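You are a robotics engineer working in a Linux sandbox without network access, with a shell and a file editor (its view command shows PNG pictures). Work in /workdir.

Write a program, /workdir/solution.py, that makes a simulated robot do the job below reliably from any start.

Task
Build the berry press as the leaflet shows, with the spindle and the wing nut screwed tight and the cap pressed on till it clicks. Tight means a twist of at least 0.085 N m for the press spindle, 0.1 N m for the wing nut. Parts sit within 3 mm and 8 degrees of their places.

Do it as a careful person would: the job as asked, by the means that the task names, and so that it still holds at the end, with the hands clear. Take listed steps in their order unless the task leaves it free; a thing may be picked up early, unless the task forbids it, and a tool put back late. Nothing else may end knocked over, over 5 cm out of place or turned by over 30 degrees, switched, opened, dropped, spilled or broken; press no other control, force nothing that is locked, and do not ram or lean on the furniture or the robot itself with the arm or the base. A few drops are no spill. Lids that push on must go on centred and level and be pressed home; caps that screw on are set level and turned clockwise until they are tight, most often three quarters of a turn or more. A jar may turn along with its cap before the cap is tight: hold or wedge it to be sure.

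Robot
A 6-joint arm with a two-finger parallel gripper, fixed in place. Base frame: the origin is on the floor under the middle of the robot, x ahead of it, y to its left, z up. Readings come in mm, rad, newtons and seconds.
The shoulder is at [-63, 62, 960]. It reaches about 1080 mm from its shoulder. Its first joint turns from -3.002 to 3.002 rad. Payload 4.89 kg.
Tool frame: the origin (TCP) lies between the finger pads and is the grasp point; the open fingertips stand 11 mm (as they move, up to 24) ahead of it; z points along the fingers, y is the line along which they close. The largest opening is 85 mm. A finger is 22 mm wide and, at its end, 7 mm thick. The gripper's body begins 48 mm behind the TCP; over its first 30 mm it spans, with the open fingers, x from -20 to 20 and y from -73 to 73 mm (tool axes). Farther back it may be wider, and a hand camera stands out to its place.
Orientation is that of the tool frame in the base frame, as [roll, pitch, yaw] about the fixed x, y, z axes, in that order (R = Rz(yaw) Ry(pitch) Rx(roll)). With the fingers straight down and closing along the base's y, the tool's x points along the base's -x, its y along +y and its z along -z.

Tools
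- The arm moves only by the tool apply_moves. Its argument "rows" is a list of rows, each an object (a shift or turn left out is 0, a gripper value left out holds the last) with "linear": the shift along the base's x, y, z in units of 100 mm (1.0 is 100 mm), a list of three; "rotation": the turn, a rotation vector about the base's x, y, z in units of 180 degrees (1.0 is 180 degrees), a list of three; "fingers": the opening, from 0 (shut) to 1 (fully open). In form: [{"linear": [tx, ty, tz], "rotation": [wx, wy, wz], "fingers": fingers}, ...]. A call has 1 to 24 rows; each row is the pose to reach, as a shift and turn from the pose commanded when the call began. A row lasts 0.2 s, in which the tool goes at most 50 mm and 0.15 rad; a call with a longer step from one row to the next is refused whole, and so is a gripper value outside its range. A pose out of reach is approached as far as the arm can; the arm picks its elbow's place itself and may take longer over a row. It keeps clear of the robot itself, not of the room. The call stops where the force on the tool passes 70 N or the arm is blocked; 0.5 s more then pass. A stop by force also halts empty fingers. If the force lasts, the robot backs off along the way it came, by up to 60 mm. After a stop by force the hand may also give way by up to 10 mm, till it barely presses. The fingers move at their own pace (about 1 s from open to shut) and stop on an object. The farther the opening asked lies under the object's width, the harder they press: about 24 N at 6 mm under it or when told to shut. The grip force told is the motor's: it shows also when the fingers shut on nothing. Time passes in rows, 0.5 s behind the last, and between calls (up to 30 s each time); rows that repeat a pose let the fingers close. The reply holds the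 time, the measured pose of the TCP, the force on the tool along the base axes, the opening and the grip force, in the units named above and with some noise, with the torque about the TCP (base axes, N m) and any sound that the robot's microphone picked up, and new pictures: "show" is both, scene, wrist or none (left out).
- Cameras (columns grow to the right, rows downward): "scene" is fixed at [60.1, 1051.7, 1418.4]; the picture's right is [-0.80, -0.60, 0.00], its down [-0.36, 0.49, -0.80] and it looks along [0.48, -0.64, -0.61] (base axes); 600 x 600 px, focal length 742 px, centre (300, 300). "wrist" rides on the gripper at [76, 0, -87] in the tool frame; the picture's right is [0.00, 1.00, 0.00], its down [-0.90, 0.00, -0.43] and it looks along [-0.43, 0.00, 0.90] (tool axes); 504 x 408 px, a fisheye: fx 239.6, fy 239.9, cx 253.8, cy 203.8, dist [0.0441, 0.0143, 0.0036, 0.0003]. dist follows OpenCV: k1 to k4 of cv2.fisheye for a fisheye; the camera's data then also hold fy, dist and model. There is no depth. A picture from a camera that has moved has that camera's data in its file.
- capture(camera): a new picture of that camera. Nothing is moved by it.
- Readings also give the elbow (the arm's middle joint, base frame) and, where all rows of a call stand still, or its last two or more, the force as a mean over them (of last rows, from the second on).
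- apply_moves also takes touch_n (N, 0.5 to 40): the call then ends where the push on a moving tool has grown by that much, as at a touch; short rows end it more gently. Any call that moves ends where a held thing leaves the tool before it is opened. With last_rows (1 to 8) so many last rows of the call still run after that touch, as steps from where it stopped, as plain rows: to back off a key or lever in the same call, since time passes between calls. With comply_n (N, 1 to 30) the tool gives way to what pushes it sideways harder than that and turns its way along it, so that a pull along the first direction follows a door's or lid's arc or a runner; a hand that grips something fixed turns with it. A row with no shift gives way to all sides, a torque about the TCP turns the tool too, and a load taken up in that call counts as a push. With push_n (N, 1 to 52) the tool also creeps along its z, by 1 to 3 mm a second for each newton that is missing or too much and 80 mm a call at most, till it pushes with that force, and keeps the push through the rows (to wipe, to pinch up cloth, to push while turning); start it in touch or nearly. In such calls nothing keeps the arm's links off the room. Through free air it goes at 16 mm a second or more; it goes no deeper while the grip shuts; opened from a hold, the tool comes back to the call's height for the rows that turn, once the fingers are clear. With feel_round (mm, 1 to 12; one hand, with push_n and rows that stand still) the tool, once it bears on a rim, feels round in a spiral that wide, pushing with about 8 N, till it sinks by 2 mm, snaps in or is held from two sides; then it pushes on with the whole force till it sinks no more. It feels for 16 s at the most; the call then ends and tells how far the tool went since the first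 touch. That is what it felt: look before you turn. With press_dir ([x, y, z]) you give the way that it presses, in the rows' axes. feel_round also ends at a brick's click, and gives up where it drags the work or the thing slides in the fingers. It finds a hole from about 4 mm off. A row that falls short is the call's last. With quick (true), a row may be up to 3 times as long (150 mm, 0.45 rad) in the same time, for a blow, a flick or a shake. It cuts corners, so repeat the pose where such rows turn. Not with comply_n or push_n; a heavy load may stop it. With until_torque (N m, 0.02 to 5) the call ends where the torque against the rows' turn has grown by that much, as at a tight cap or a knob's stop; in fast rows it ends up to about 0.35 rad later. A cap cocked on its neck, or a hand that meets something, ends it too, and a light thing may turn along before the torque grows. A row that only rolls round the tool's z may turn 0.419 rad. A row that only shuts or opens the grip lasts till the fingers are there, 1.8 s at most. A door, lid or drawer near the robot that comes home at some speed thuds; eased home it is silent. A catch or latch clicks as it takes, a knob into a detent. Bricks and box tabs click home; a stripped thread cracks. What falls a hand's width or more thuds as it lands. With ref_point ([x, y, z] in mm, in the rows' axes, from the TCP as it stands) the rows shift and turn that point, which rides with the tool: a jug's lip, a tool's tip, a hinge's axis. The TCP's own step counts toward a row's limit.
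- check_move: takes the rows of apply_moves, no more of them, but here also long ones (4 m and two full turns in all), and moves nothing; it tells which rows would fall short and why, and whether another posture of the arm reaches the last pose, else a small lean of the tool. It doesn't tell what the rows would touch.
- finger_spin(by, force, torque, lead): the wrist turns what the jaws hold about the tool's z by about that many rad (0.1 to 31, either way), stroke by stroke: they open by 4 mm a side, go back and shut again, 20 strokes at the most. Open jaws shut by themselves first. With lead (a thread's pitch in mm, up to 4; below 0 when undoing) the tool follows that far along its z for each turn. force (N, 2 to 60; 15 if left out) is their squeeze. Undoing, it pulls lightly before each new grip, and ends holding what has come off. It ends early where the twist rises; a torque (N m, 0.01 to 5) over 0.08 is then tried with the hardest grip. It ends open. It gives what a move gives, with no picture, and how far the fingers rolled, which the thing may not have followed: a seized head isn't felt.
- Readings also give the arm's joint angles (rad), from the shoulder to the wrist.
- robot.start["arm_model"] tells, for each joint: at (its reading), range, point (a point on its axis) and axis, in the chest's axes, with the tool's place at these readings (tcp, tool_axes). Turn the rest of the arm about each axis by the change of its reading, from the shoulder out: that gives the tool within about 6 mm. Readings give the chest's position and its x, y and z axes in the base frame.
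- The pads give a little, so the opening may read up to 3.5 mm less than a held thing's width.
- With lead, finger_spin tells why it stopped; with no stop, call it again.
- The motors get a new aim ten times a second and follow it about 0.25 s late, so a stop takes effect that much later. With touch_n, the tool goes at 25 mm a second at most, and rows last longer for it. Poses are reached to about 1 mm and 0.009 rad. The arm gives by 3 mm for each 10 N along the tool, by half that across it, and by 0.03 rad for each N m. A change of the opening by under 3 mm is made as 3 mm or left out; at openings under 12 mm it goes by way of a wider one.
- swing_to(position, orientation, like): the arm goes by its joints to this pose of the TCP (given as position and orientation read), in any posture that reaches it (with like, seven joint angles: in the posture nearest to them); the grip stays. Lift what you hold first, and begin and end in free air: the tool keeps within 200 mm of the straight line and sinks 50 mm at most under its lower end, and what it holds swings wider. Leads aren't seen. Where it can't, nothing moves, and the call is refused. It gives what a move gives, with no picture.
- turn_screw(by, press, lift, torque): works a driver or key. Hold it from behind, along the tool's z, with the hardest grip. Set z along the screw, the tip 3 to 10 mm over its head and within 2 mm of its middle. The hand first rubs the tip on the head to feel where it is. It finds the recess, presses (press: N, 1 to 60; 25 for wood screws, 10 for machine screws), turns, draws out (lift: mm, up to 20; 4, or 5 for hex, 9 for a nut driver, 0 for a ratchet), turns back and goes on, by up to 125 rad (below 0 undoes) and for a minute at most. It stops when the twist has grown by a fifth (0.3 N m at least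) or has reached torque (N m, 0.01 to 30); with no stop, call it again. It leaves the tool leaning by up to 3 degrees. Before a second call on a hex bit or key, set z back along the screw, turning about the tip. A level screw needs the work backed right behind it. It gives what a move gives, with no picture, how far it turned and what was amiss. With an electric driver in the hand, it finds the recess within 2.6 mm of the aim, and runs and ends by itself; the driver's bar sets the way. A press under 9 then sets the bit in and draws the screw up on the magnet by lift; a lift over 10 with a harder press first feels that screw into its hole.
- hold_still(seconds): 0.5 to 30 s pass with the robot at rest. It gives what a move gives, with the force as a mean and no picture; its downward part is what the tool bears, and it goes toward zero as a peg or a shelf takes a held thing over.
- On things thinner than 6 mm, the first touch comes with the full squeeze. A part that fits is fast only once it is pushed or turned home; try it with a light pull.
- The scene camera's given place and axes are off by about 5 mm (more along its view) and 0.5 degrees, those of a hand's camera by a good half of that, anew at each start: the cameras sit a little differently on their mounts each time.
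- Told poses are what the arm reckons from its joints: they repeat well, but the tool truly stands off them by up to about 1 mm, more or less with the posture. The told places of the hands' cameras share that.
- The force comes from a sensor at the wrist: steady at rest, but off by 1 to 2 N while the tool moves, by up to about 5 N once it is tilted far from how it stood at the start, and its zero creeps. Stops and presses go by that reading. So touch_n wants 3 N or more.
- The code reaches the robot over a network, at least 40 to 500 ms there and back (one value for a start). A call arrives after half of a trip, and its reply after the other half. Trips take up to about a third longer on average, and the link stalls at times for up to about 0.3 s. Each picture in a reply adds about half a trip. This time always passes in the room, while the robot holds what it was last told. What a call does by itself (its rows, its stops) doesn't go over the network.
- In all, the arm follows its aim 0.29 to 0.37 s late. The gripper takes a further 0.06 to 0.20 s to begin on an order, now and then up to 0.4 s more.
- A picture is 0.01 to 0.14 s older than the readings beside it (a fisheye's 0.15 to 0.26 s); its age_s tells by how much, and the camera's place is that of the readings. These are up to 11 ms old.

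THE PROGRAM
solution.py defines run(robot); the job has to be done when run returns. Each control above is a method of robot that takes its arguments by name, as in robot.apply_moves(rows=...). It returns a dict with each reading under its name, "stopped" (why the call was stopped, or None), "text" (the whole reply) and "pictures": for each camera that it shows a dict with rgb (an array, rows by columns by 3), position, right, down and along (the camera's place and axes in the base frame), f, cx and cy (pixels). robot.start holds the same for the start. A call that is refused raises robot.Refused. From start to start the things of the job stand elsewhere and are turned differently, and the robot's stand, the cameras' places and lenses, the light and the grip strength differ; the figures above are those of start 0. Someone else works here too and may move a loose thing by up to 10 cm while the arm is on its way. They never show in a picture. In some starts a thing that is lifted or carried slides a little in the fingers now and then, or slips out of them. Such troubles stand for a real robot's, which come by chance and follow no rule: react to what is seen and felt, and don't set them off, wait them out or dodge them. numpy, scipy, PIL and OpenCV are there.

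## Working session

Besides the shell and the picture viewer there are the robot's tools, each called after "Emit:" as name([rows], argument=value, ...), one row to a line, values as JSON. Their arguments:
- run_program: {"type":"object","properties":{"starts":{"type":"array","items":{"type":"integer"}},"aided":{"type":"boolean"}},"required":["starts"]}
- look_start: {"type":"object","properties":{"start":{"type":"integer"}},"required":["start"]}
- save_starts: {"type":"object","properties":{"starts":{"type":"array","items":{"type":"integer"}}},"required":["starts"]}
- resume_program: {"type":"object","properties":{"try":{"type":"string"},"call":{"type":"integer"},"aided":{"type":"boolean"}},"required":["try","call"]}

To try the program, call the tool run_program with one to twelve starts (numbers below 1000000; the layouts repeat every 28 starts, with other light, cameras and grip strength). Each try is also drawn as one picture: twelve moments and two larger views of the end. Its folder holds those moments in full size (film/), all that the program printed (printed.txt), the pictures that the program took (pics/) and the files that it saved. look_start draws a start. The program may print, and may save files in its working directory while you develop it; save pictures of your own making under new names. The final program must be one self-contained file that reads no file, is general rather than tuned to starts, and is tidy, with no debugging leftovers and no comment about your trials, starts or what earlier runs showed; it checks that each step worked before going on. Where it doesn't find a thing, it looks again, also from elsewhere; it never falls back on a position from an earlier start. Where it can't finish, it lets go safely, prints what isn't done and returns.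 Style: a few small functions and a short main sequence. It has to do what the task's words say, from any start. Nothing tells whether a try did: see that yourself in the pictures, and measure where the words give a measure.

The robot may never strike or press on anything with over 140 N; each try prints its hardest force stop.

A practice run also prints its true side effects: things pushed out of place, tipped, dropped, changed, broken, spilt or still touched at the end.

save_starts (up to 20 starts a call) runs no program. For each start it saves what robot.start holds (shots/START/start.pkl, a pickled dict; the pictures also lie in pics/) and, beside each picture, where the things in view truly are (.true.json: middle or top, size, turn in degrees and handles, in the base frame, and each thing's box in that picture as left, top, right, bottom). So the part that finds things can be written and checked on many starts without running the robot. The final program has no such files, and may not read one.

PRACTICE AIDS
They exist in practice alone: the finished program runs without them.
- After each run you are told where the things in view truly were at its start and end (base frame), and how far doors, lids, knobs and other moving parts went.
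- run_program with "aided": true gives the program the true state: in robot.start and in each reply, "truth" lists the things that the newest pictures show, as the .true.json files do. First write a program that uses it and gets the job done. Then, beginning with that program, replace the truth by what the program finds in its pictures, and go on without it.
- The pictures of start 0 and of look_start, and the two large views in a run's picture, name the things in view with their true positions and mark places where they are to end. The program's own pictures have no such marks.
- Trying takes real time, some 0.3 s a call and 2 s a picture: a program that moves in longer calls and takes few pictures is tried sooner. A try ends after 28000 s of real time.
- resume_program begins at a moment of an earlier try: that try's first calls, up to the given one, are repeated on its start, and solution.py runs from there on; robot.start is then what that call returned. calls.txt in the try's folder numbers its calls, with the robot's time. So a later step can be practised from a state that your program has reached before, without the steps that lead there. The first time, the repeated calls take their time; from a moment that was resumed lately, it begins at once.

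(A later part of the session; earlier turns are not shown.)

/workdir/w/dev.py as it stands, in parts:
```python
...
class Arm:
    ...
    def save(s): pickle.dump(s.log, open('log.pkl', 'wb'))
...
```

```bash
cd /workdir; cat > w/t6.py <<'E'
import pickle,numpy as np,cv2,sys
L=dict(pickle.load(open('runs/004_start18/log.pkl','rb')))
def g(n,box=(102,402,40,300),k=1.7):
    im=L[n]['pictures']['wrist']['rgb'][:,:,::-1]
    c=cv2.resize(im[box[2]:box[3],box[0]:box[1]],None,fx=k,fy=k,interpolation=cv2.INTER_CUBIC)
    cv2.putText(c,n,(5,25),0,0.8,(0,255,255),2); return c
names=[['pan2','st2','hoop2','nut2'],['cap2','sp2','spside','spside2'],['stside','stside2','panside','plate2']]
cv2.imwrite('w/a.png',np.vstack([np.hstack([g(n) for n in r]) for r in names]))
E
python3 w/t6.py
```

```text
(no output)
```

View /workdir/w/a.png

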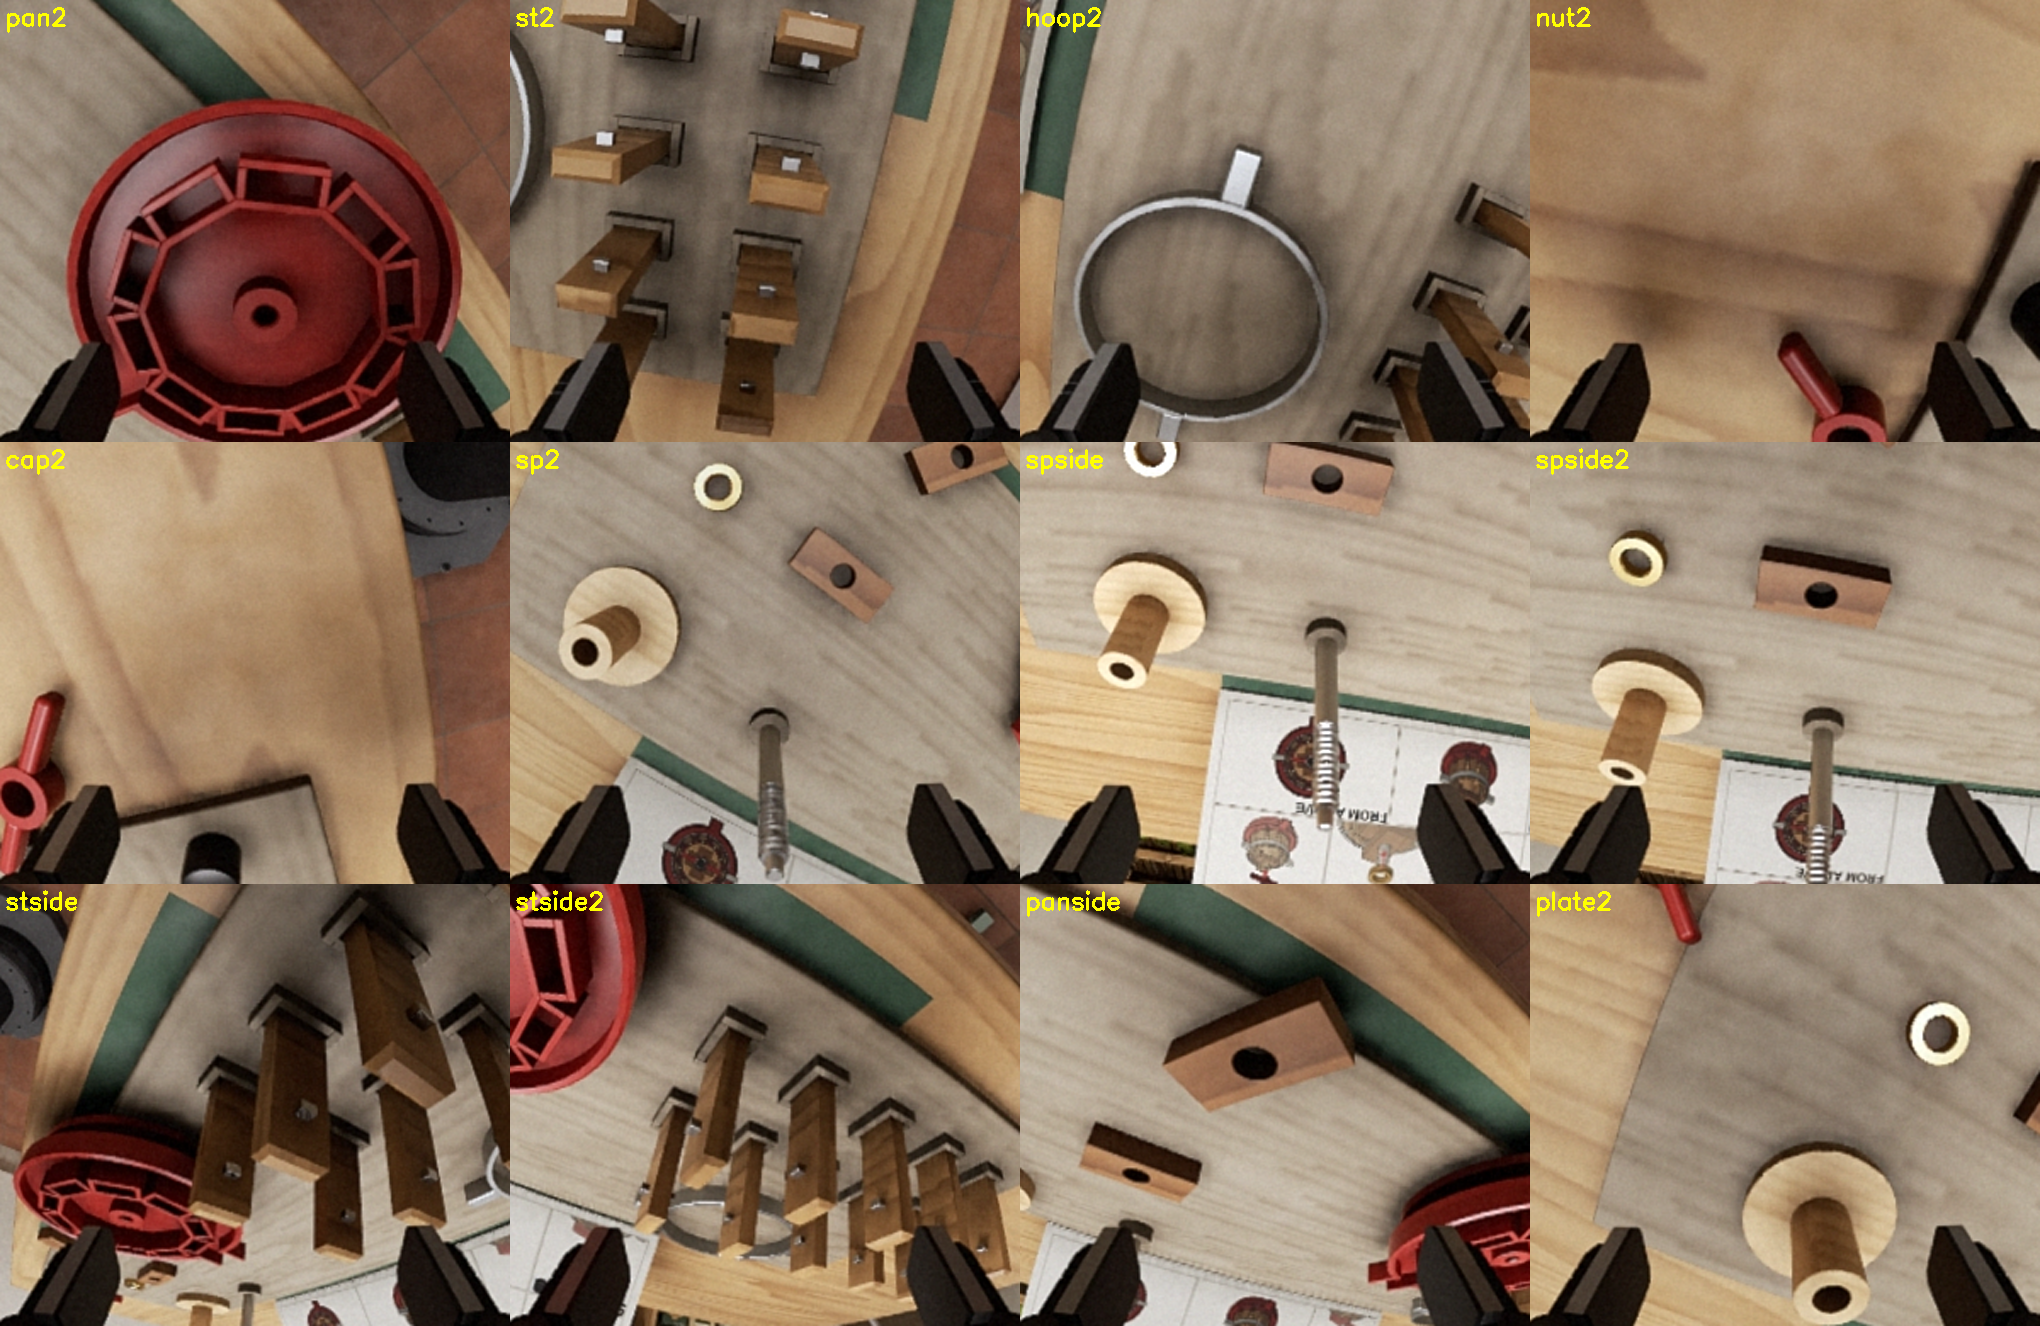

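```bash
cd /workdir; cat > w/vis.py <<'E'
import numpy as np, cv2, pickle
from scipy.spatial.transform import Rotation as Rot
from scipy.optimize import least_squares
from scipy.ndimage import map_coordinates
def rot(v): return Rot.from_rotvec(v).as_matrix()
def Rz(a): return rot([0,0,a])
class View:
    def __init__(s, d, cam='wrist'):
        c = d['pictures'][cam]; s.c = c; s.rgb = c['rgb']
        s.C0 = np.array(c['position']); s.A0 = Rot.from_matrix(np.column_stack([c['right'], c['down'], c['along']])).as_matrix()
        s.img = cv2.GaussianBlur(s.rgb.astype(np.float32), (0, 0), 0.6)
        s.set(np.zeros(6)); s.d = d
    def set(s, m):
        s.C = s.C0 + s.A0 @ m[:3]; s.A = s.A0 @ rot(m[3:] / 100)
    def project(s, P):
        q = (P - s.C) @ s.A; c = s.c
        r = np.hypot(q[..., 0], q[..., 1]) + 1e-9; t = np.arctan2(r, q[..., 2])
        k = c['dist']; t2 = t * t
        d = t * (1 + t2 * (k[0] + t2 * (k[1] + t2 * (k[2] + t2 * k[3])))) / r
        return np.stack([c['cx'] + c['f'] * d * q[..., 0], c['cy'] + c['fy'] * d * q[..., 1]], -1)
    def sample(s, uv, img=None):
        uv = uv.astype(np.float32)
        return cv2.remap(s.img if img is None else img, uv[..., 0], uv[..., 1], cv2.INTER_CUBIC)
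    def ortho(s, c, half, res=0.25, ex=(1,0,0), ey=(0,-1,0)):
        g = np.arange(-half, half, res); X, Y = np.meshgrid(g, g)
        P = np.array(c) + X[..., None] * np.array(ex) + Y[..., None] * np.array(ey)
        return s.sample(s.project(P), s.rgb)
def circle(r, z, n=36, c=(0, 0), a0=0, a1=2*np.pi):
    a = np.linspace(a0, a1, n, endpoint=False)
    return np.c_[c[0] + r * np.cos(a), c[1] + r * np.sin(a), np.full(n, z), -np.sin(a), np.cos(a), np.zeros(n)]
def line(p, q, n=5):
    p, q = np.array(p, float), np.array(q, float); t = (np.arange(n)[:, None] + 1) / (n + 1)
    return np.c_[p + (q - p) * t, np.tile((q - p) / np.linalg.norm(q - p), (n, 1))]
def place(M, R, t): return np.c_[M[:, :3] @ R.T + t, M[:, 3:6] @ R.T]
def measure(v, M, reach):
    uv = v.project(M[:, :3]); t = v.project(M[:, :3] + 0.2 * M[:, 3:6]) - uv
    t /= np.linalg.norm(t, axis=1)[:, None]; n = np.c_[-t[:, 1], t[:, 0]]
    s = np.arange(-reach - 1, reach + 1.01, 0.25)
    prof = sum(v.sample(uv[:, None] + n[:, None] * s[None, :, None] + t[:, None] * o) for o in (-1, 0, 1)) / 3
    g = np.linalg.norm(prof[:, 4:] - prof[:, :-4], axis=2); s = s[2:-2]
    pk = (g[:, 1:-1] >= g[:, :-2]) & (g[:, 1:-1] > g[:, 2:])
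    k = np.argmax(pk * g[:, 1:-1] * np.exp(-0.5 * (s[1:-1] / (0.6*reach)) ** 2), 1) + 1; i = np.arange(len(k))
    a, b, c = g[i, k - 1], g[i, k], g[i, k + 1]
    off = s[k] + 0.25 * np.clip(0.5 * (a - c) / np.minimum(a - 2 * b + c, -1e-6), -1, 1)
    ok = pk[i, k - 1] & (uv[:, 0] > 5) & (uv[:, 0] < 498) & (uv[:, 1] > 5) & (uv[:, 1] < 400) & ~((uv[:,1] > 228) & (abs(uv[:,0]-252) > 70)) & (uv[:,1]<330)
    return uv + n * off[:, None], n, ok * np.minimum(b / 20, 1)
def fit(views, model, x0, reaches=(8, 5, 3, 2, 1.5), mount=None, prior=None):
    """model(x, view) -> world edge samples; mount: slice of x holding the mount"""
    x = np.array(x0, float)
    def setm(x):
        if mount is not None:
            for v in views: v.set(x[mount])
    for reach in reaches:
        setm(x); obs = [measure(v, model(x, v), reach) for v in views]
        def res(x):
            setm(x)
            r = [((v.project(model(x, v)[:, :3]) - o[0]) * o[1]).sum(1) * o[2] for v, o in zip(views, obs)]
            return np.concatenate(r + [(x - x0) * (0.003 if prior is None else prior)])
        sol = least_squares(res, x, loss='cauchy', f_scale=reach / 4, max_nfev=15); x = sol.x
    setm(x); r = res(x); w = np.concatenate([o[2] for o in obs])
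    return x, np.median(abs(r[:len(w)][w > 0.5]))
def overlay(v, M, half=60, k=5, centre=None):
    uv = v.project(M[:, :3]); c = (uv.mean(0) if centre is None else centre).round()
    A = np.array([[k, 0, (half - c[0]) * k], [0, k, (half - c[1]) * k]], float)
    im = cv2.warpAffine(v.rgb[:, :, ::-1], A, (int(2 * half * k),) * 2, flags=cv2.INTER_CUBIC)
    for p in uv @ A[:, :2].T + A[:, 2]: cv2.circle(im, tuple(np.round(p * 16).astype(int)), 20, (0, 255, 0), -1, cv2.LINE_AA, 4)
    return im
def load(path): return {n: View(d) for n, d in pickle.load(open(path, 'rb')) if 'wrist' in d['pictures']}
E
cat > w/t7.py <<'E'
import sys; sys.path.insert(0,'w')
from vis import *
np.set_printoptions(precision=2,suppress=True,linewidth=150)
V=load('runs/004_start18/log.pkl')
vs=[V[f'pan{i}'] for i in range(5)]
ims=[]
for z in (780,789):
    ims.append(np.hstack([v.ortho((414.3,548.6,z),100,0.3,Rz(np.radians(76))[:,0],-Rz(np.radians(76))[:,1])[:,:,::-1] for v in vs[::2]]))
cv2.imwrite('w/a.png',np.vstack(ims))
E
python3 w/t7.py
```

```text
(no output)
```

View /workdir/w/a.png

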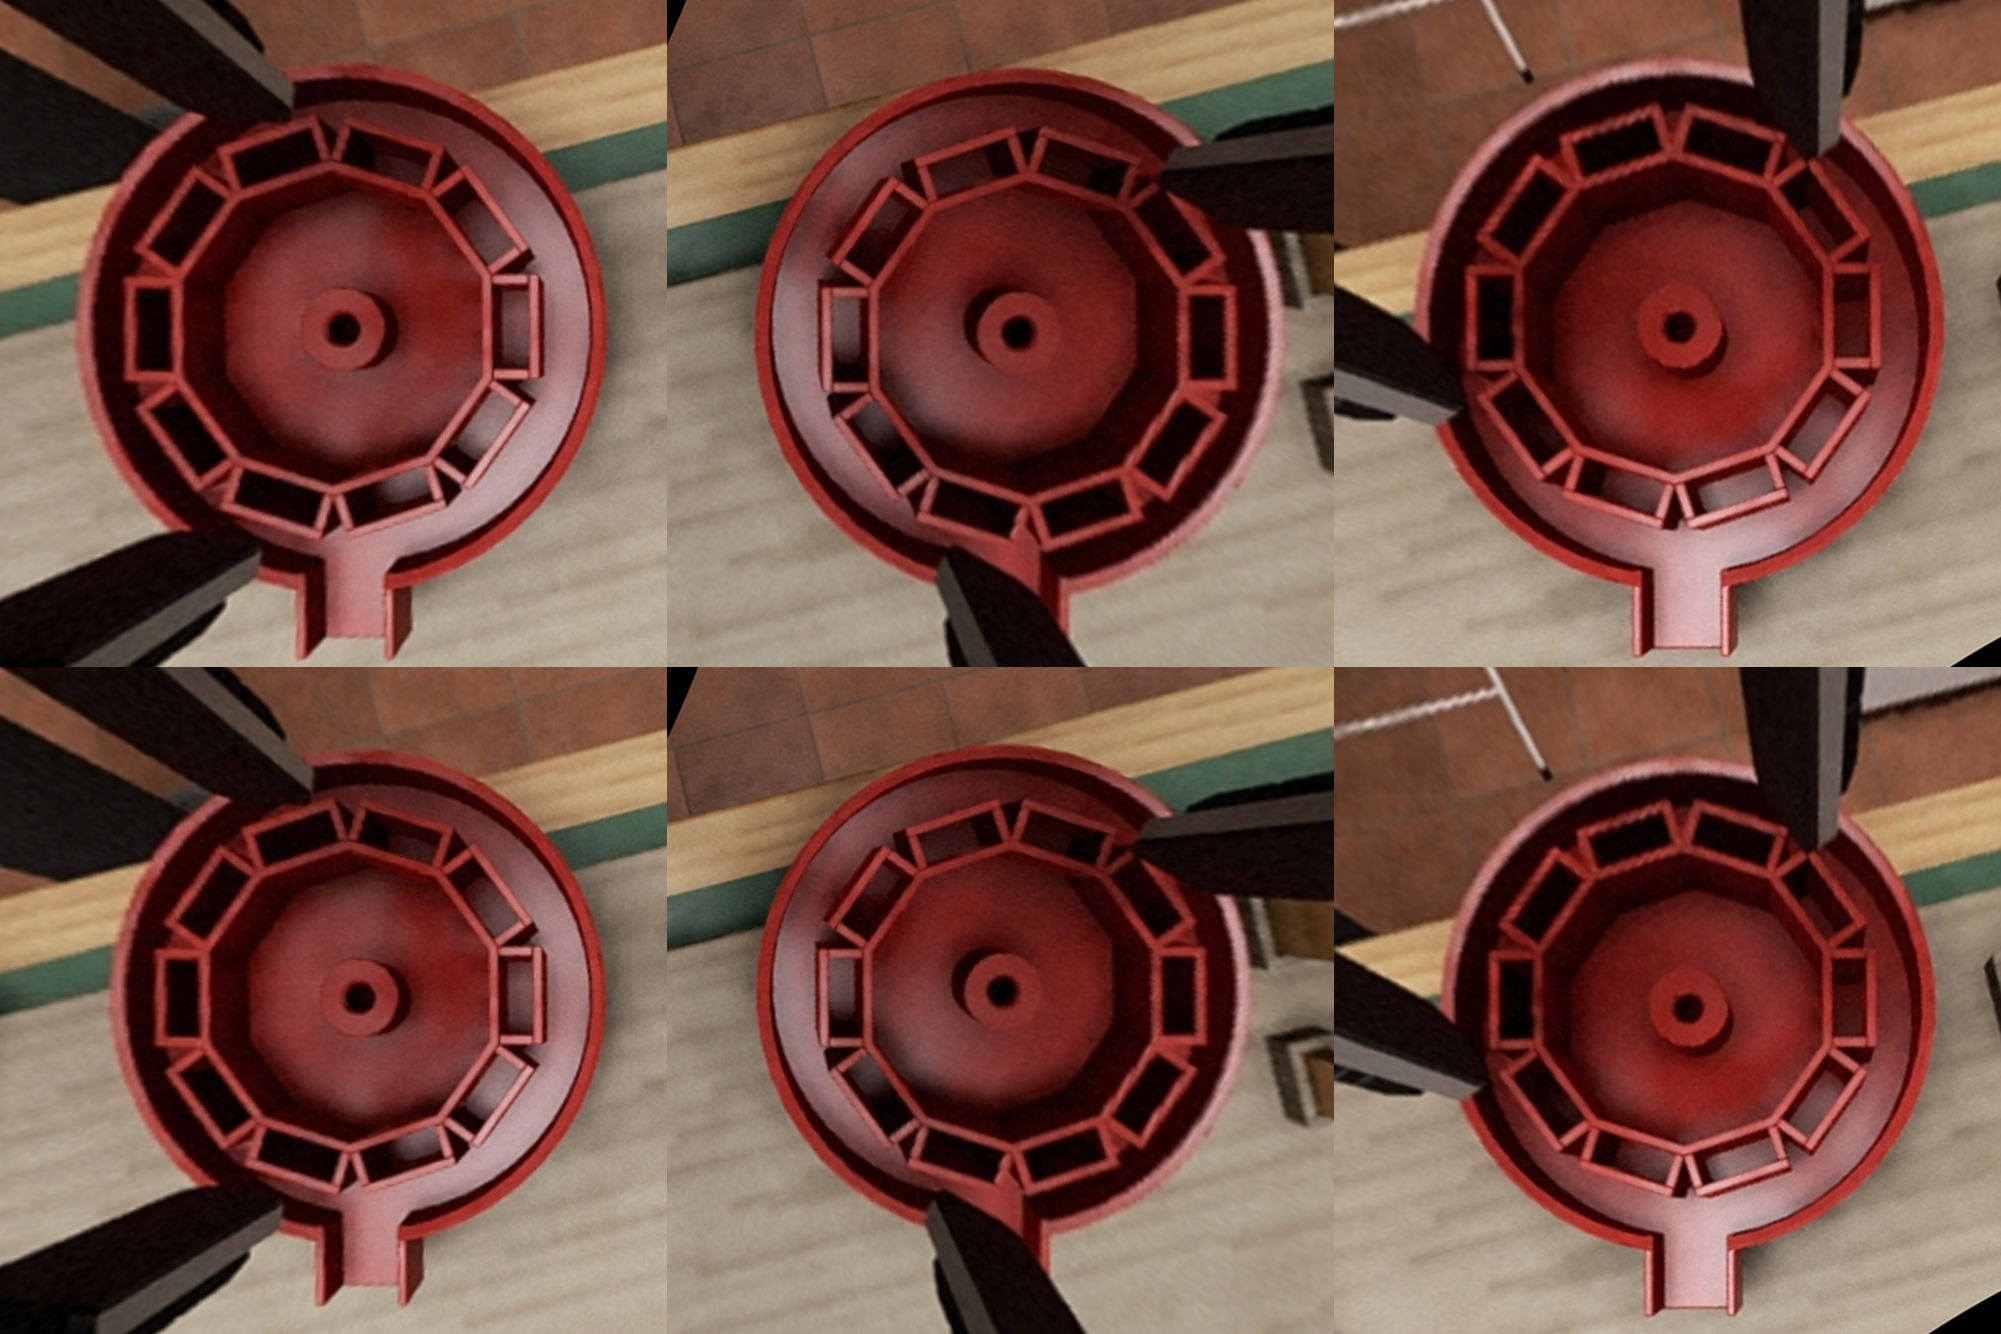

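```bash
cd /workdir; python3 - <<'E'
s=open('w/vis.py').read()
s=s.replace("""def circle(r, z, n=36, c=(0, 0), a0=0, a1=2*np.pi):""","""def circle(r, z, n=36, c=(0, 0), a0=0, a1=2*np.pi, w=0):""")
s=s.replace("-np.sin(a), np.cos(a), np.zeros(n)]","-np.sin(a), np.cos(a), np.zeros(n), np.full(n, w)]")
s=s.replace("def line(p, q, n=5):","def line(p, q, n=5, w=0):").replace("(n, 1))]","(n, 1)), np.full(n, w)]")
s=s.replace("M[:, 3:6] @ R.T]","M[:, 3:6] @ R.T, M[:, 6:]]")
s=s.replace("""    s = np.arange(-reach - 1, reach + 1.01, 0.25)
""","""    s = np.arange(-reach - 3, reach + 3.01, 0.25)
""")
s=s.replace("""    g = np.linalg.norm(prof[:, 4:] - prof[:, :-4], axis=2); s = s[2:-2]
""","""    g = np.linalg.norm(prof[:, 12:-8] - prof[:, 8:-12], axis=2); s = s[10:-10]
    red = prof[..., 0]
    ridge = np.maximum(2 * red[:, 10:-10] - red[:, 20:] - red[:, :-20], 0) / 2
    g = np.where(M[:, 6:7] > 0, ridge, g)
""")
open('w/vis.py','w').write(s)
E
cat > w/t7.py <<'E'
import sys; sys.path.insert(0,'w')
from vis import *
np.set_printoptions(precision=2,suppress=True,linewidth=150)
V=load('runs/004_start18/log.pkl')
vs=[V[f'pan{i}'] for i in range(5)]
def model(x,v):
    ri,ro,hw,Ro,zr,Ri,rb,zb,rh=x[10:]
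    s=np.vstack([line((ri,-hw,0),(ri,hw,0),4,1),line((ro,-hw,0),(ro,hw,0),4,1),line((ri,hw,0),(ro,hw,0),1,1),line((ri,-hw,0),(ro,-hw,0),1,1)])
    M=np.vstack([place(s,Rz(k*np.pi/5),0) for k in range(10)]+[circle(Ro,zr,60,a0=-1.3,a1=4.45),circle(Ri,zr,60,a0=-1.3,a1=4.45),circle(rb,zb,24),circle(rh,zb,16)])
    return place(M,Rz(x[3]/100),x[:3])
x0=np.r_[414.3,548.6,789,76*1.745,np.zeros(6),43.3,56.7,13,74,-2,70,12,-4,4.5]
pr=np.full(len(x0),0.003); pr[2]=10
x,e=fit(vs,model,x0,mount=slice(4,10),prior=pr,reaches=(8,5,3,2,2,1.5)); print(x,e)
cv2.imwrite('w/a.png',np.hstack([overlay(v,model(x,v),140,3.5) for v in vs[1:3]]))
np.save('w/m18.npy',x[4:10])
for v in vs:
    y,e=fit([v],lambda y,v:model(np.r_[y,x[4:]],v),x[:4],reaches=(2,1.5)); print(y,e)
E
python3 w/t7.py
```

```text
[414.4  552.61 789.   127.18   4.39   1.77   7.54   0.26  -2.53   5.55  41.35  53.66  12.63  69.47  -4.96  69.47  11.38  -5.2    4.65] 0.15357110452911432
[414.41 552.6  788.96 127.27] 0.1263557069092119
[414.31 552.58 789.01 127.29] 0.14220885103903164
[414.47 552.69 788.92 127.12] 0.13250292156388038
[414.45 552.53 789.12 127.09] 0.15100903404506483
[414.46 552.58 789.05 127.12] 0.1348662372238498
```

View /workdir/w/a.png

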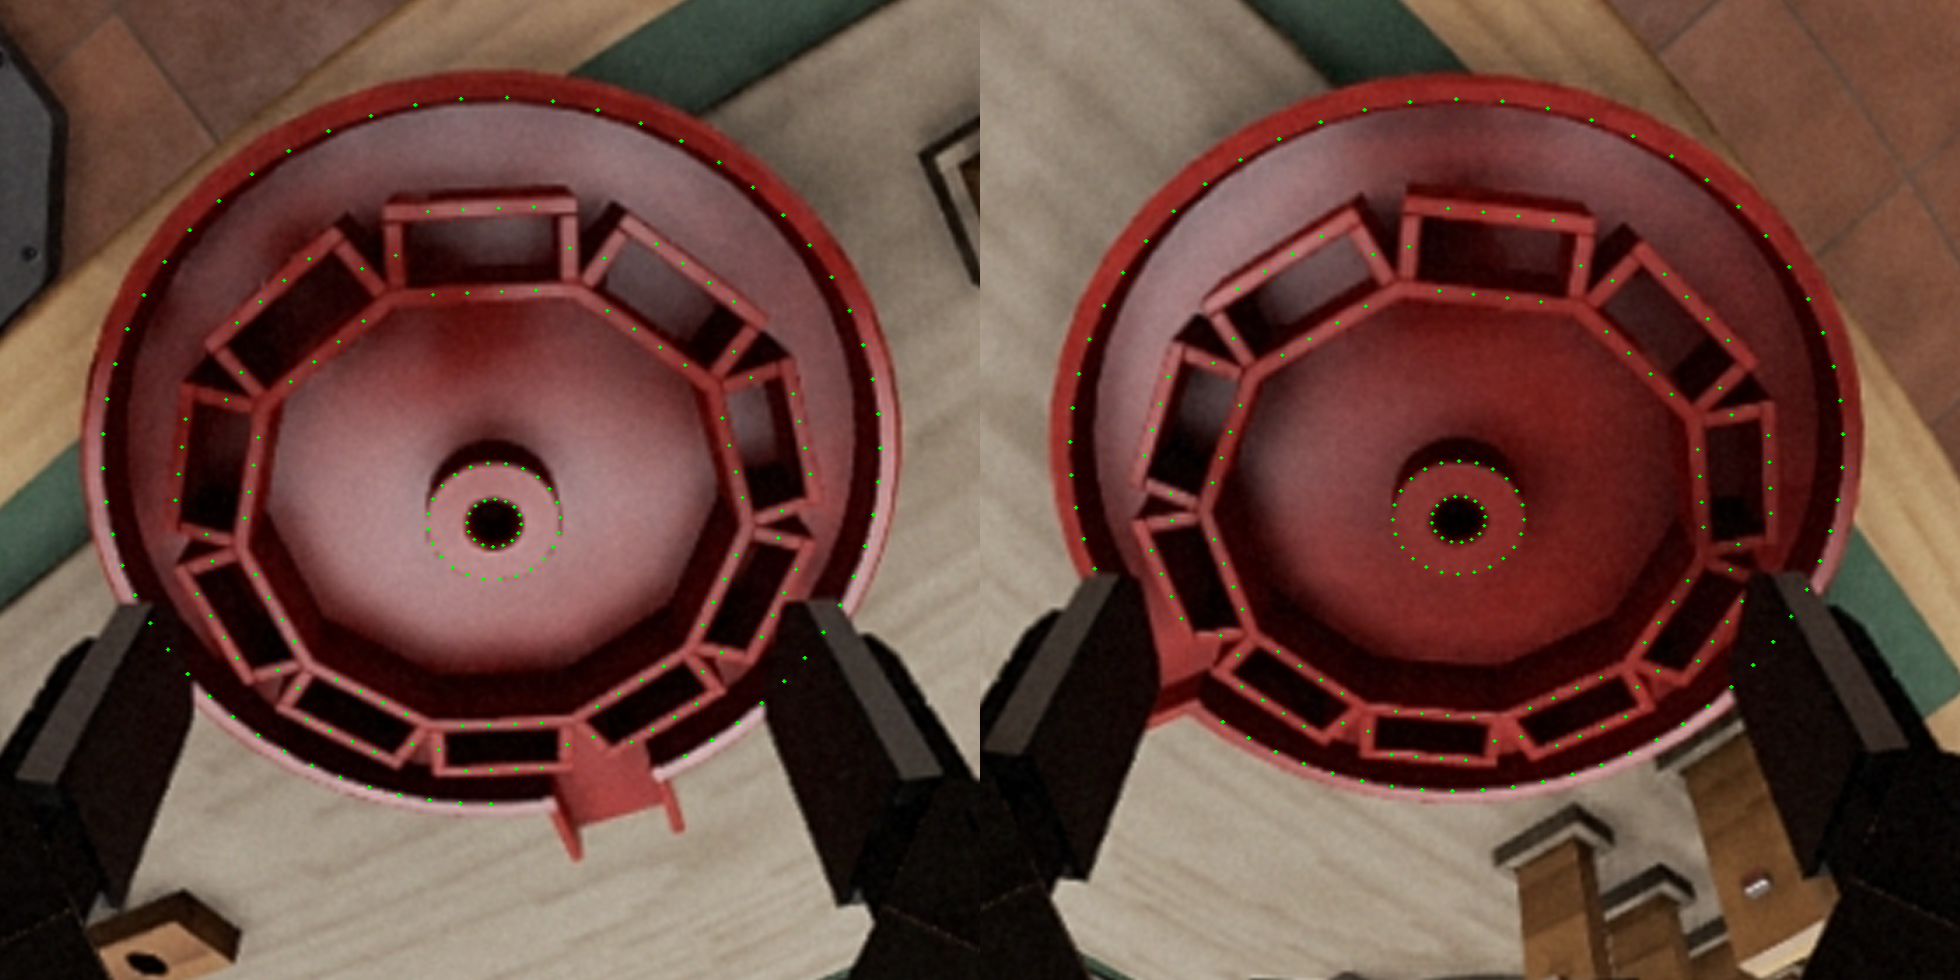

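```bash
cd /workdir; python3 - <<'E'
import pickle,numpy as np
for s in range(0,28,3):
    d=pickle.load(open(f'shots/{s}/start.pkl','rb')); m=d['arm_model']; P=np.array(m['point'])
    print(s,P[0],np.linalg.norm(np.diff(np.vstack([P,m['tcp']]),axis=0),axis=1).round(1), ((np.array(m['tcp'])-P[0])@m['axis'][1]).round(1), np.array(m['range'])[[3,6]].ravel())
E
cat > w/dev.py <<'E'
import numpy as np, pickle
from scipy.spatial.transform import Rotation as Rot

DOWN = np.diag([-1.0, 1.0, -1.0]); UP = np.array([0, 0, 1.0])
def rot(v): return Rot.from_rotvec(v).as_matrix()
def rotvec(R): return Rot.from_matrix(R).as_rotvec()
def Rz(a): return rot([0, 0, a])
def unit(v): return np.asarray(v, float) / np.linalg.norm(v)
def wrap(a): return (a + np.pi) % (2 * np.pi) - np.pi
def tool(yaw, lean=(0, 0, 0)): return rot(lean) @ Rz(yaw) @ DOWN
def split(R):
    axis = np.cross(-UP, R[:, 2]); s = np.linalg.norm(axis)
    lean = axis / max(s, 1e-9) * np.arctan2(s, -R[2, 2])
    F = rot(-lean) @ R @ DOWN
    return np.arctan2(F[1, 0], F[0, 0]), lean
def bearing(p):
    x, y = p[0] - 60, p[1]
    return np.arctan2(y, x) - np.arcsin(min(133.3 / np.hypot(x, y), 1))
def posture(p, R):
    w = p - 242 * R[:, 2]; b = bearing(w)
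    side = np.array([-np.sin(b), np.cos(b), 0]); out = unit(np.cross(R[:, 2], side))
    return np.linalg.norm(w - 99.7 * out - 133.3 * side - [60, 0, 960]), np.arctan2(out @ R[:, 1], -out @ R[:, 0])
class Arm:
    def __init__(s, robot):
        s.r = robot; s.log = []; s.read(robot.start); s.p, s.R = s.mp, s.mR
    def read(s, reply):
        s.last = reply; s.mp = np.array(reply['position']); s.mR = Rot.from_euler('xyz', reply['orientation']).as_matrix()
        return reply
    def go(s, p, R=None, fingers=None, step=45, rest=1, **kw):
        p = np.array(p, float); R = s.R if R is None else R
        (y0, l0), (y1, l1) = split(s.R), split(R)
        y0 = bearing(s.p) + wrap(y0 - bearing(s.p)); y1 = bearing(p) + wrap(y1 - bearing(p))
        n = max(1, int(np.ceil(max(np.linalg.norm(p - s.p) / step, np.hypot(y1 - y0, np.linalg.norm(l1 - l0)) / 0.135))))
        path = [(s.p + (p - s.p) * t, tool(y0 + (y1 - y0) * t, l0 + (l1 - l0) * t)) for t in np.arange(1, n + 1) / n]
        path += [path[-1]] * rest
        for k in range(0, len(path), 22):
            rows = []
            for q, Q in path[k:k + 22]:
                row = dict(linear=list((q - s.p) / 100), rotation=list(rotvec(Q @ s.R.T) / np.pi))
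                if fingers is not None: row['fingers'] = fingers / 85
                rows.append(row)
            s.read(s.r.apply_moves(rows=rows, **kw)); s.p, s.R = q, Q
            if s.last['stopped'] or np.linalg.norm(s.mp - s.p) > 3 or np.linalg.norm(rotvec(s.mR @ s.R.T)) > 0.04:
                print('RESYNC', s.last['stopped'], (s.mp - s.p).round(1)); s.p, s.R = s.mp, s.mR; break
        return s.last
    def shot(s, name, cam='wrist'):
        r = s.r.capture(camera=cam)
        s.log.append((name, dict(s.last, pictures=r['pictures'], cmd=(s.p.copy(), s.R.copy()))))
        return r
    def save(s): pickle.dump(s.log, open('log.pkl', 'wb'))
    def tell(s, tag=''):
        r = s.last
        print(tag, 'p', r['position'], 'err', (s.mp - s.p).round(1), (1000 * rotvec(s.mR @ s.R.T)).round(), 'F', r.get('mean force', r['wrist_force']), 'T', r['torque'], 'o', r['opening'], r['grip_force'], r['stopped'] or '', r.get('sound', ''))
def scene_xy(robot, u, v, z):
    c = robot.start['pictures']['scene']
    r = c['along'] + c['right'] * (u - c['cx']) / c['f'] + c['down'] * (v - c['cy']) / c['f']
    return (c['position'] + r * (z - c['position'][2]) / r[2])[:2]
def around(p, yaw, tilt): return tool(yaw, Rz(yaw) @ [0, -tilt, 0])
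E
cat w/dev.py > solution.py; cat >> solution.py <<'E'
def run(robot):
    a = Arm(robot)
    def view(name, c, h, dyaw, tilt=0.0, ahead=25):
        yaw = bearing(c) + dyaw
        p = np.array(c, float) + [0, 0, h] + Rz(yaw) @ [ahead, 0, 0]
        R = around(p, yaw, tilt)
        a.go(p, R, rest=2); a.shot(name)
        print(name, np.round(posture(p, R), 2), a.last['joint angles'][3], a.last['joint angles'][6])
    def via(c, dyaw=0):
        a.go([a.p[0], a.p[1], 950]); a.go([c[0], c[1], 950], tool(bearing(c) + dyaw))
    c = (414, 552, 789); via(c, -2.7)
    view('pan0', c, 45, -2.7, 0, 70); view('pan1', c, 45, -1.4, 0.4, 0); view('pan2', c, 50, 0, -0.3, 40); view('pan3', c, 110, 1.4, 0, 30); view('pan4', c, 45, 2.7, 0, -10)
    view('pan5', c, 50, 0, 0.6, -20); view('pan6', c, 45, 0, 0, 60)
    c = (425, 670, 820); via(c)
    for k, (dy, t) in enumerate([(-2.4, 0), (-0.9, 0), (-0.9, 0.6), (0.7, 0), (2.2, 0)]): view(f'st{k}', c, 25, dy, t, 25 - 60 * t)
    c = (500, 355, 764); via(c)
    for k, (dy, t) in enumerate([(-1.4, 0), (0, 0), (0, 0.5), (1.0, 0)]): view(f'blk{k}', c, 20, dy, t, 25 - 60 * t)
    c = (500, 265, 758); via(c)
    for k, (dy, t) in enumerate([(-1.4, 0), (0, 0), (0, 0.5), (1.0, 0)]): view(f'wash{k}', c, 20, dy, t, 15 - 60 * t)
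    c = (*scene_xy(robot, 360, 483, 760), 768); via(c)
    for k, (dy, t) in enumerate([(-2.5, 0), (-1.2, 0), (0, 0.5), (1.0, 0), (2.5, 0)]): view(f'cap{k}', c, 20, dy, t, 20 - 60 * t)
    c = (*scene_xy(robot, 418, 507, 750), 756); via(c)
    for k, (dy, t) in enumerate([(-2.5, 0), (-1.2, 0), (0, 0.5), (1.0, 0), (2.5, 0)]): view(f'nut{k}', c, 28, dy, t, 20 - 60 * t)
    c = (605, 260, 816); via(c)
    for k, (dy, t) in enumerate([(-0.5, 0), (0, 0.3), (1.2, 0), (2.2, 0)]): view(f'plate{k}', c, 25, dy, t, 10 - 60 * t)
    c = (597, 380, 900); via(c)
    for k, (dy, t) in enumerate([(-1.8, 0), (-0.4, 0), (-0.4, 0.7), (1.2, 0), (2.5, 0)]): view(f'sp{k}', c, 28, dy, t, 20 - 60 * t)
    via((560, 650, 0))
    c = (580, 700, 764)
    for k, (dy, t) in enumerate([(-0.8, 0), (0.7, 0), (0.7, 0.4)]): view(f'hoop{k}', c, 75, dy, t, 15 - 60 * t)
    a.go([560, 600, 900], tool(0)); a.go([560, 520, 800], tool(0), fingers=0, rest=6); a.tell('shut')
    rng = np.random.default_rng(0)
    for i in range(4):
        tgt = np.array([560, 520, 800]) + rng.uniform(-15, 15, 3); a.go(tgt); 
        for j in range(4):
            e = tgt - a.mp; er = rotvec(tool(0) @ a.mR.T); print('   settle', e.round(1), (er * 1000).round()); a.go(a.p + e, rot(er) @ a.R)
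    a.go([560, 520, 790], tool(0)); a.tell('above')
    for tn, st in ((3, 5), (3, 1), (8, 5)):
        a.go([560, 520, 765], step=st, touch_n=tn); a.tell('touch'); print(a.last['text'][:300])
        a.read(robot.hold_still(seconds=0.5)); a.tell('still')
        a.go(a.p + [0, 0, 12]); a.tell('up')
    a.go([560, 520, 900])
    a.save()
E
```

```text
0 [60.  0.  0.] [138.    0.  444.7 392.  127.  141.4 142. ] 134.0 [ 0.03491  2.86234 -3.05433  3.05433]
3 [60.  0.  0.] [138.    0.  444.8 392.  127.  141.4 142. ] 133.9 [ 0.03491  2.86234 -3.05433  3.05433]
6 [60.  0.  0.] [138.    0.  444.7 392.  127.  141.4 142. ] 134.0 [ 0.03491  2.86234 -3.05433  3.05433]
9 [60.  0.  0.] [138.    0.  444.7 392.  127.  141.3 142. ] 134.0 [ 0.03491  2.86234 -3.05433  3.05433]
12 [60.  0.  0.] [138.    0.  444.7 392.1 127.  141.4 142.1] 133.9 [ 0.03491  2.86234 -3.05433  3.05433]
15 [60.  0.  0.] [138.    0.  444.7 392.  127.  141.4 142. ] 133.9 [ 0.03491  2.86234 -3.05433  3.05433]
18 [60.  0.  0.] [138.    0.  444.7 392.  126.9 141.4 142.1] 134.0 [ 0.03491  2.86234 -3.05433  3.05433]
21 [60.  0.  0.] [138.    0.  444.7 392.  127.  141.5 142. ] 134.0 [ 0.03491  2.86234 -3.05433  3.05433]
24 [60.  0.  0.] [138.    0.  444.7 392.  127.  141.4 142. ] 133.9 [ 0.03491  2.86234 -3.05433  3.05433]
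27 [60.  0.  0.] [138.    0.  444.7 392.  127.1 141.5 142. ] 133.9 [ 0.03491  2.86234 -3.05433  3.05433]
```

Emit:
run_program(starts=[18])

```text
start 18: the program ran to its end; ended at 241 s after 136 calls; force stops 0; side effects: none; picture: runs/005_start18/film.png
truly, at the start (base frame, mm): iron press pan middle [424.0, 551.0, 769.0], turned 76.0 degrees; oak stave middle [425.0, 850.0, 785.0], turned 0.0 degrees; oak stave middle [425.0, 805.0, 785.0], turned 0.0 degrees; oak stave middle [425.0, 760.0, 785.0], turned 0.0 degrees; oak stave middle [425.0, 715.0, 785.0], turned 0.0 degrees; oak stave middle [425.0, 670.0, 785.0], turned 0.0 degrees; oak stave middle [485.0, 850.0, 785.0], turned 0.0 degrees; oak stave middle [485.0, 805.0, 785.0], turned 0.0 degrees; oak stave middle [485.0, 760.0, 785.0], turned 0.0 degrees; oak stave middle [485.0, 715.0, 785.0], turned 0.0 degrees; oak stave middle [485.0, 670.0, 785.0], turned 0.0 degrees; steel hoop middle [595.0, 760.0, 757.0], turned -90.0 degrees; pressing plate middle [605.0, 260.0, 783.0], turned -90.0 degrees; pressing block middle [500.0, 355.0, 757.0], turned -90.0 degrees; pressing block middle [395.0, 367.0, 757.0], turned 152.0 degrees; thrust washer middle [500.0, 265.0, 754.0], turned -90.0 degrees
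truly, at the end (base frame, mm): iron press pan middle [424.0, 551.0, 769.0], turned 76.0 degrees; oak stave middle [425.0, 850.0, 785.0], turned 0.0 degrees; oak stave middle [425.0, 805.0, 785.0], turned 0.0 degrees; oak stave middle [425.0, 760.0, 785.0], turned 0.0 degrees; oak stave middle [425.0, 715.0, 785.0], turned 0.0 degrees; oak stave middle [425.0, 670.0, 785.0], turned 0.0 degrees; oak stave middle [485.0, 850.0, 785.0], turned 0.0 degrees; oak stave middle [485.0, 805.0, 785.0], turned 0.0 degrees; oak stave middle [485.0, 760.0, 785.0], turned 0.0 degrees; oak stave middle [485.0, 715.0, 785.0], turned 0.0 degrees; oak stave middle [485.0, 670.0, 785.0], turned 0.0 degrees; steel hoop middle [595.0, 760.0, 757.0], turned -90.0 degrees; pressing plate middle [605.0, 260.0, 783.0], turned -90.0 degrees; pressing block middle [500.0, 355.0, 757.0], turned -90.0 degrees; pressing block middle [395.0, 367.0, 757.0], turned 152.0 degrees; thrust washer middle [500.0, 265.0, 754.0], turned -90.0 degrees
ar along as the tool got 
time: 227.4
position: [560.6, 520.6, 774.1]
orientation: [-3.137, 0.0, -3.138]
wrist_force: [-0.8, -0.2, 0.6]
torque: [-0.01, -0.09, 0.03]
opening: 0.0
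grip_force: 22.6
joint angles: [0.62, 0.792, 0.0, 1.445, 2.234, 1.576, 0.616]
elbow: [301.9, 180.8, 1259.1]
joints allow a turn about the tool's z o
still p [560.7, 520.7, 774.1] err [0.1 0.1 0. ] [ 0. -2. -0.] F [-0.73, 0.04, 0.17] T [-0.02, -0.12, 0.04] o 0.0 22.3  
up p [560.5, 520.5, 786.3] err [-0.1 -0.1  0.2] [ 0. -2. -0.] F [-0.9, -0.3, -1.0] T [0.06, -0.12, 0.02] o 0.0 22.8  
RESYNC stopped in row 15: the force on the tool changed by as much as was asked; the commanded pose now lies on the row's line, as far along as the tool got [0.5 0.4 9. ]
touch p [560.5, 520.4, 774.0] err [0. 0. 0.] [0. 0. 0.] F [-0.3, 0.2, 0.6] T [-0.02, -0.06, 0.02] o 0.0 22.4 stopped in row 15: the force on the tool changed by as much as was asked; the commanded pose now lies on the row's line, as far along as the tool got 
time: 233.4
position: [560.5, 520.4, 774.0]
orientation: [-3.137, 0.002, -3.138]
wrist_force: [-0.3, 0.2, 0.6]
torque: [-0.02, -0.06, 0.02]
opening: 0.0
grip_force: 22.4
joint angles: [0.62, 0.791, 0.0, 1.447, 2.236, 1.576, 0.616]
elbow: [302.0, 180.8, 1259.0]
joints allow a turn about the tool's z 
still p [560.5, 520.4, 774.0] err [0. 0. 0.] [0. 0. 0.] F [-0.35, 0.04, 0.25] T [-0.02, -0.05, 0.02] o 0.0 22.4  
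up p [560.3, 520.3, 786.6] err [-0.2 -0.1  0.6] [-0.  0.  0.] F [-0.7, -0.1, -0.8] T [0.02, -0.11, 0.01] o 0.0 22.8  
RESYNC stopped in row 5: the force on the tool changed by as much as was asked; the commanded pose now lies on the row's line, as far along as the tool got [ 0.  -0.5  9.2]
touch p [560.0, 519.5, 774.2] err [0. 0. 0.] [0. 0. 0.] F [-1.0, -0.3, 0.6] T [-0.01, -0.09, 0.03] o 0.0 21.9 stopped in row 5: the force on the tool changed by as much as was asked; the commanded pose now lies on the row's line, as far along as the tool got 
time: 237.5
position: [560.0, 519.5, 774.2]
orientation: [-3.137, 0.0, -3.138]
wrist_force: [-1.0, -0.3, 0.6]
torque: [-0.01, -0.09, 0.03]
opening: 0.0
grip_force: 21.9
joint angles: [0.62, 0.789, 0.0, 1.45, 2.238, 1.576, 0.616]
elbow: [302.0, 180.9, 1258.9]
joints allow a turn about the tool's z of
still p [560.0, 519.6, 774.2] err [0.  0.1 0. ] [ 0. -2. -0.] F [-0.77, -0.07, 0.09] T [-0.03, -0.1, 0.03] o 0.0 22.8  
up p [559.9, 519.5, 786.3] err [-0.1  0.   0.1] [ 0. -2. -0.] F [-0.5, 0.3, -0.8] T [-0.03, -0.08, 0.0] o 0.0 22.5
```

```bash
cd /workdir; ls runs; cat runs/*5_start18/printed.txt | cut -c1-200 | head -70
```

```text
003_start0
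004_start18
005_start18
pan0 [486.95   2.65] 1.866 2.648
pan1 [560.72   1.54] 1.628 1.543
pan2 [672.99   0.  ] 1.208 0.003
pan3 [583.    -1.35] 1.555 -1.358
pan4 [562.63  -2.71] 1.623 -2.712
pan5 [403.76   0.  ] 2.11 0.0
pan6 [613.44   0.  ] 1.447 -0.002
st0 [642.89   2.38] 1.328 2.374
st1 [675.95   0.87] 1.192 0.873
st2 [599.84   0.99] 1.496 0.986
st3 [ 6.8547e+02 -6.8000e-01] 1.159 -0.679
st4 [653.21  -2.17] 1.292 -2.178
blk0 [453.38   1.36] 1.967 1.349
blk1 [479.28  -0.  ] 1.887 0.002
blk2 [341.09  -0.  ] 2.281 0.002
blk3 [473.2   -0.96] 1.906 -0.963
wash0 [399.67   1.37] 2.121 1.372
wash1 [415.69   0.  ] 2.077 -0.002
wash2 [278.07  -0.  ] 2.45 -0.005
wash3 [412.32  -0.98] 2.087 -0.977
cap0 [268.71   2.47] 2.475 2.468
cap1 [289.49   1.15] 2.419 1.154
cap2 [166.03  -0.  ] 2.738 0.002
cap3 [304.7   -0.96] 2.382 -0.965
cap4 [277.2   -2.47] 2.457 -2.473
nut0 [310.76   2.47] 2.367 2.468
nut1 [331.93   1.16] 2.306 1.154
nut2 [209.95  -0.  ] 2.628 0.0
nut3 [346.08  -0.96] 2.269 -0.965
nut4 [318.43  -2.47] 2.347 -2.471
plate0 [5.1196e+02 4.9000e-01] 1.785 0.49
plate1 [422.36  -0.  ] 2.059 -0.005
plate2 [510.09  -1.18] 1.798 -1.185
plate3 [500.61  -2.19] 1.824 -2.192
sp0 [575.84   1.77] 1.574 1.766
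sp1 [5.9939e+02 3.9000e-01] 1.492 0.389
sp2 [4.3363e+02 4.3000e-01] 2.025 0.429
sp3 [594.17  -1.17] 1.518 -1.173
sp4 [571.14  -2.48] 1.597 -2.485
hoop0 [780.37   0.79] 0.593 0.782
hoop1 [ 7.8445e+02 -6.9000e-01] 0.565 -0.688
hoop2 [682.68  -0.74] 1.166 -0.742
shut p [560.5, 520.1, 799.9] err [ 0.5  0.1 -0.1] [-2. -3.  4.] F [-0.37, -0.16, -0.57] T [0.03, -0.08, 0.01] o 0.0 22.0  
   settle [-0.3  0.1  0.4] [ 2.  3. -4.]
   settle [-0.6 -0.2  0. ] [ 0. -5.  6.]
   settle [ 0.7 -0.5 -0.1] [ 2.  4. -4.]
   settle [ 0.   0.5 -0.3] [-2. -5. -4.]
   settle [-0.  -0.4  0.2] [2. 3. 6.]
   settle [-0.2 -0.1  0.2] [ 2.  3. -4.]
   settle [-0.3 -0.1  0.2] [ 1. -5.  5.]
   settle [-0.1  0.6 -0.7] [-7.  5. -4.]
   settle [-0.6 -0.6  0.2] [ 2. -5.  4.]
   settle [-0.   0.3  0.1] [ 4.  5. -6.]
   settle [-0.   0.4  0.1] [ 2. -3.  4.]
   settle [-0.5 -0.4  0.1] [-7. -2.  4.]
   settle [-0.4 -0.3 -0. ] [ 4.  4. -6.]
   settle [-0.4 -0.3 -0.1] [ 2. -4.  4.]
   settle [-0.1 -0.  -0.3] [-4.  3. -4.]
   settle [ 0.5 -0.3  0.5] [6. 2. 5.]
above p [560.6, 520.7, 789.7] err [ 0.6  0.7 -0.3] [-5. -2.  4.] F [-0.5, 0.4, -0.5] T [-0.06, -0.11, 0.01] o 0.0 22.7  
RESYNC stopped in row 5: the force on the tool changed by as much as was asked; the commanded pose now lies on the row's line, as far along as the tool got [0.6 0.6 9.1]
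touch p [560.6, 520.6, 774.1] err [0. 0. 0.] [0. 0. 0.] F [-0.8, -0.2, 0.6] T [-0.01, -0.09, 0.03] o 0.0 22.6 stopped in row 5: the force on the tool changed by as much as was asked; the commanded pos
time: 227.4
position: [560.6, 520.6, 774.1]
orientation: [-3.137, 0.0, -3.138]
wrist_force: [-0.8, -0.2, 0.6]
torque: [-0.01, -0.09, 0.03]
opening: 0.0
grip_force: 22.6
joint angles: [0.62, 0.792, 0.0, 1.445, 2.234, 1.576, 0.616]
```

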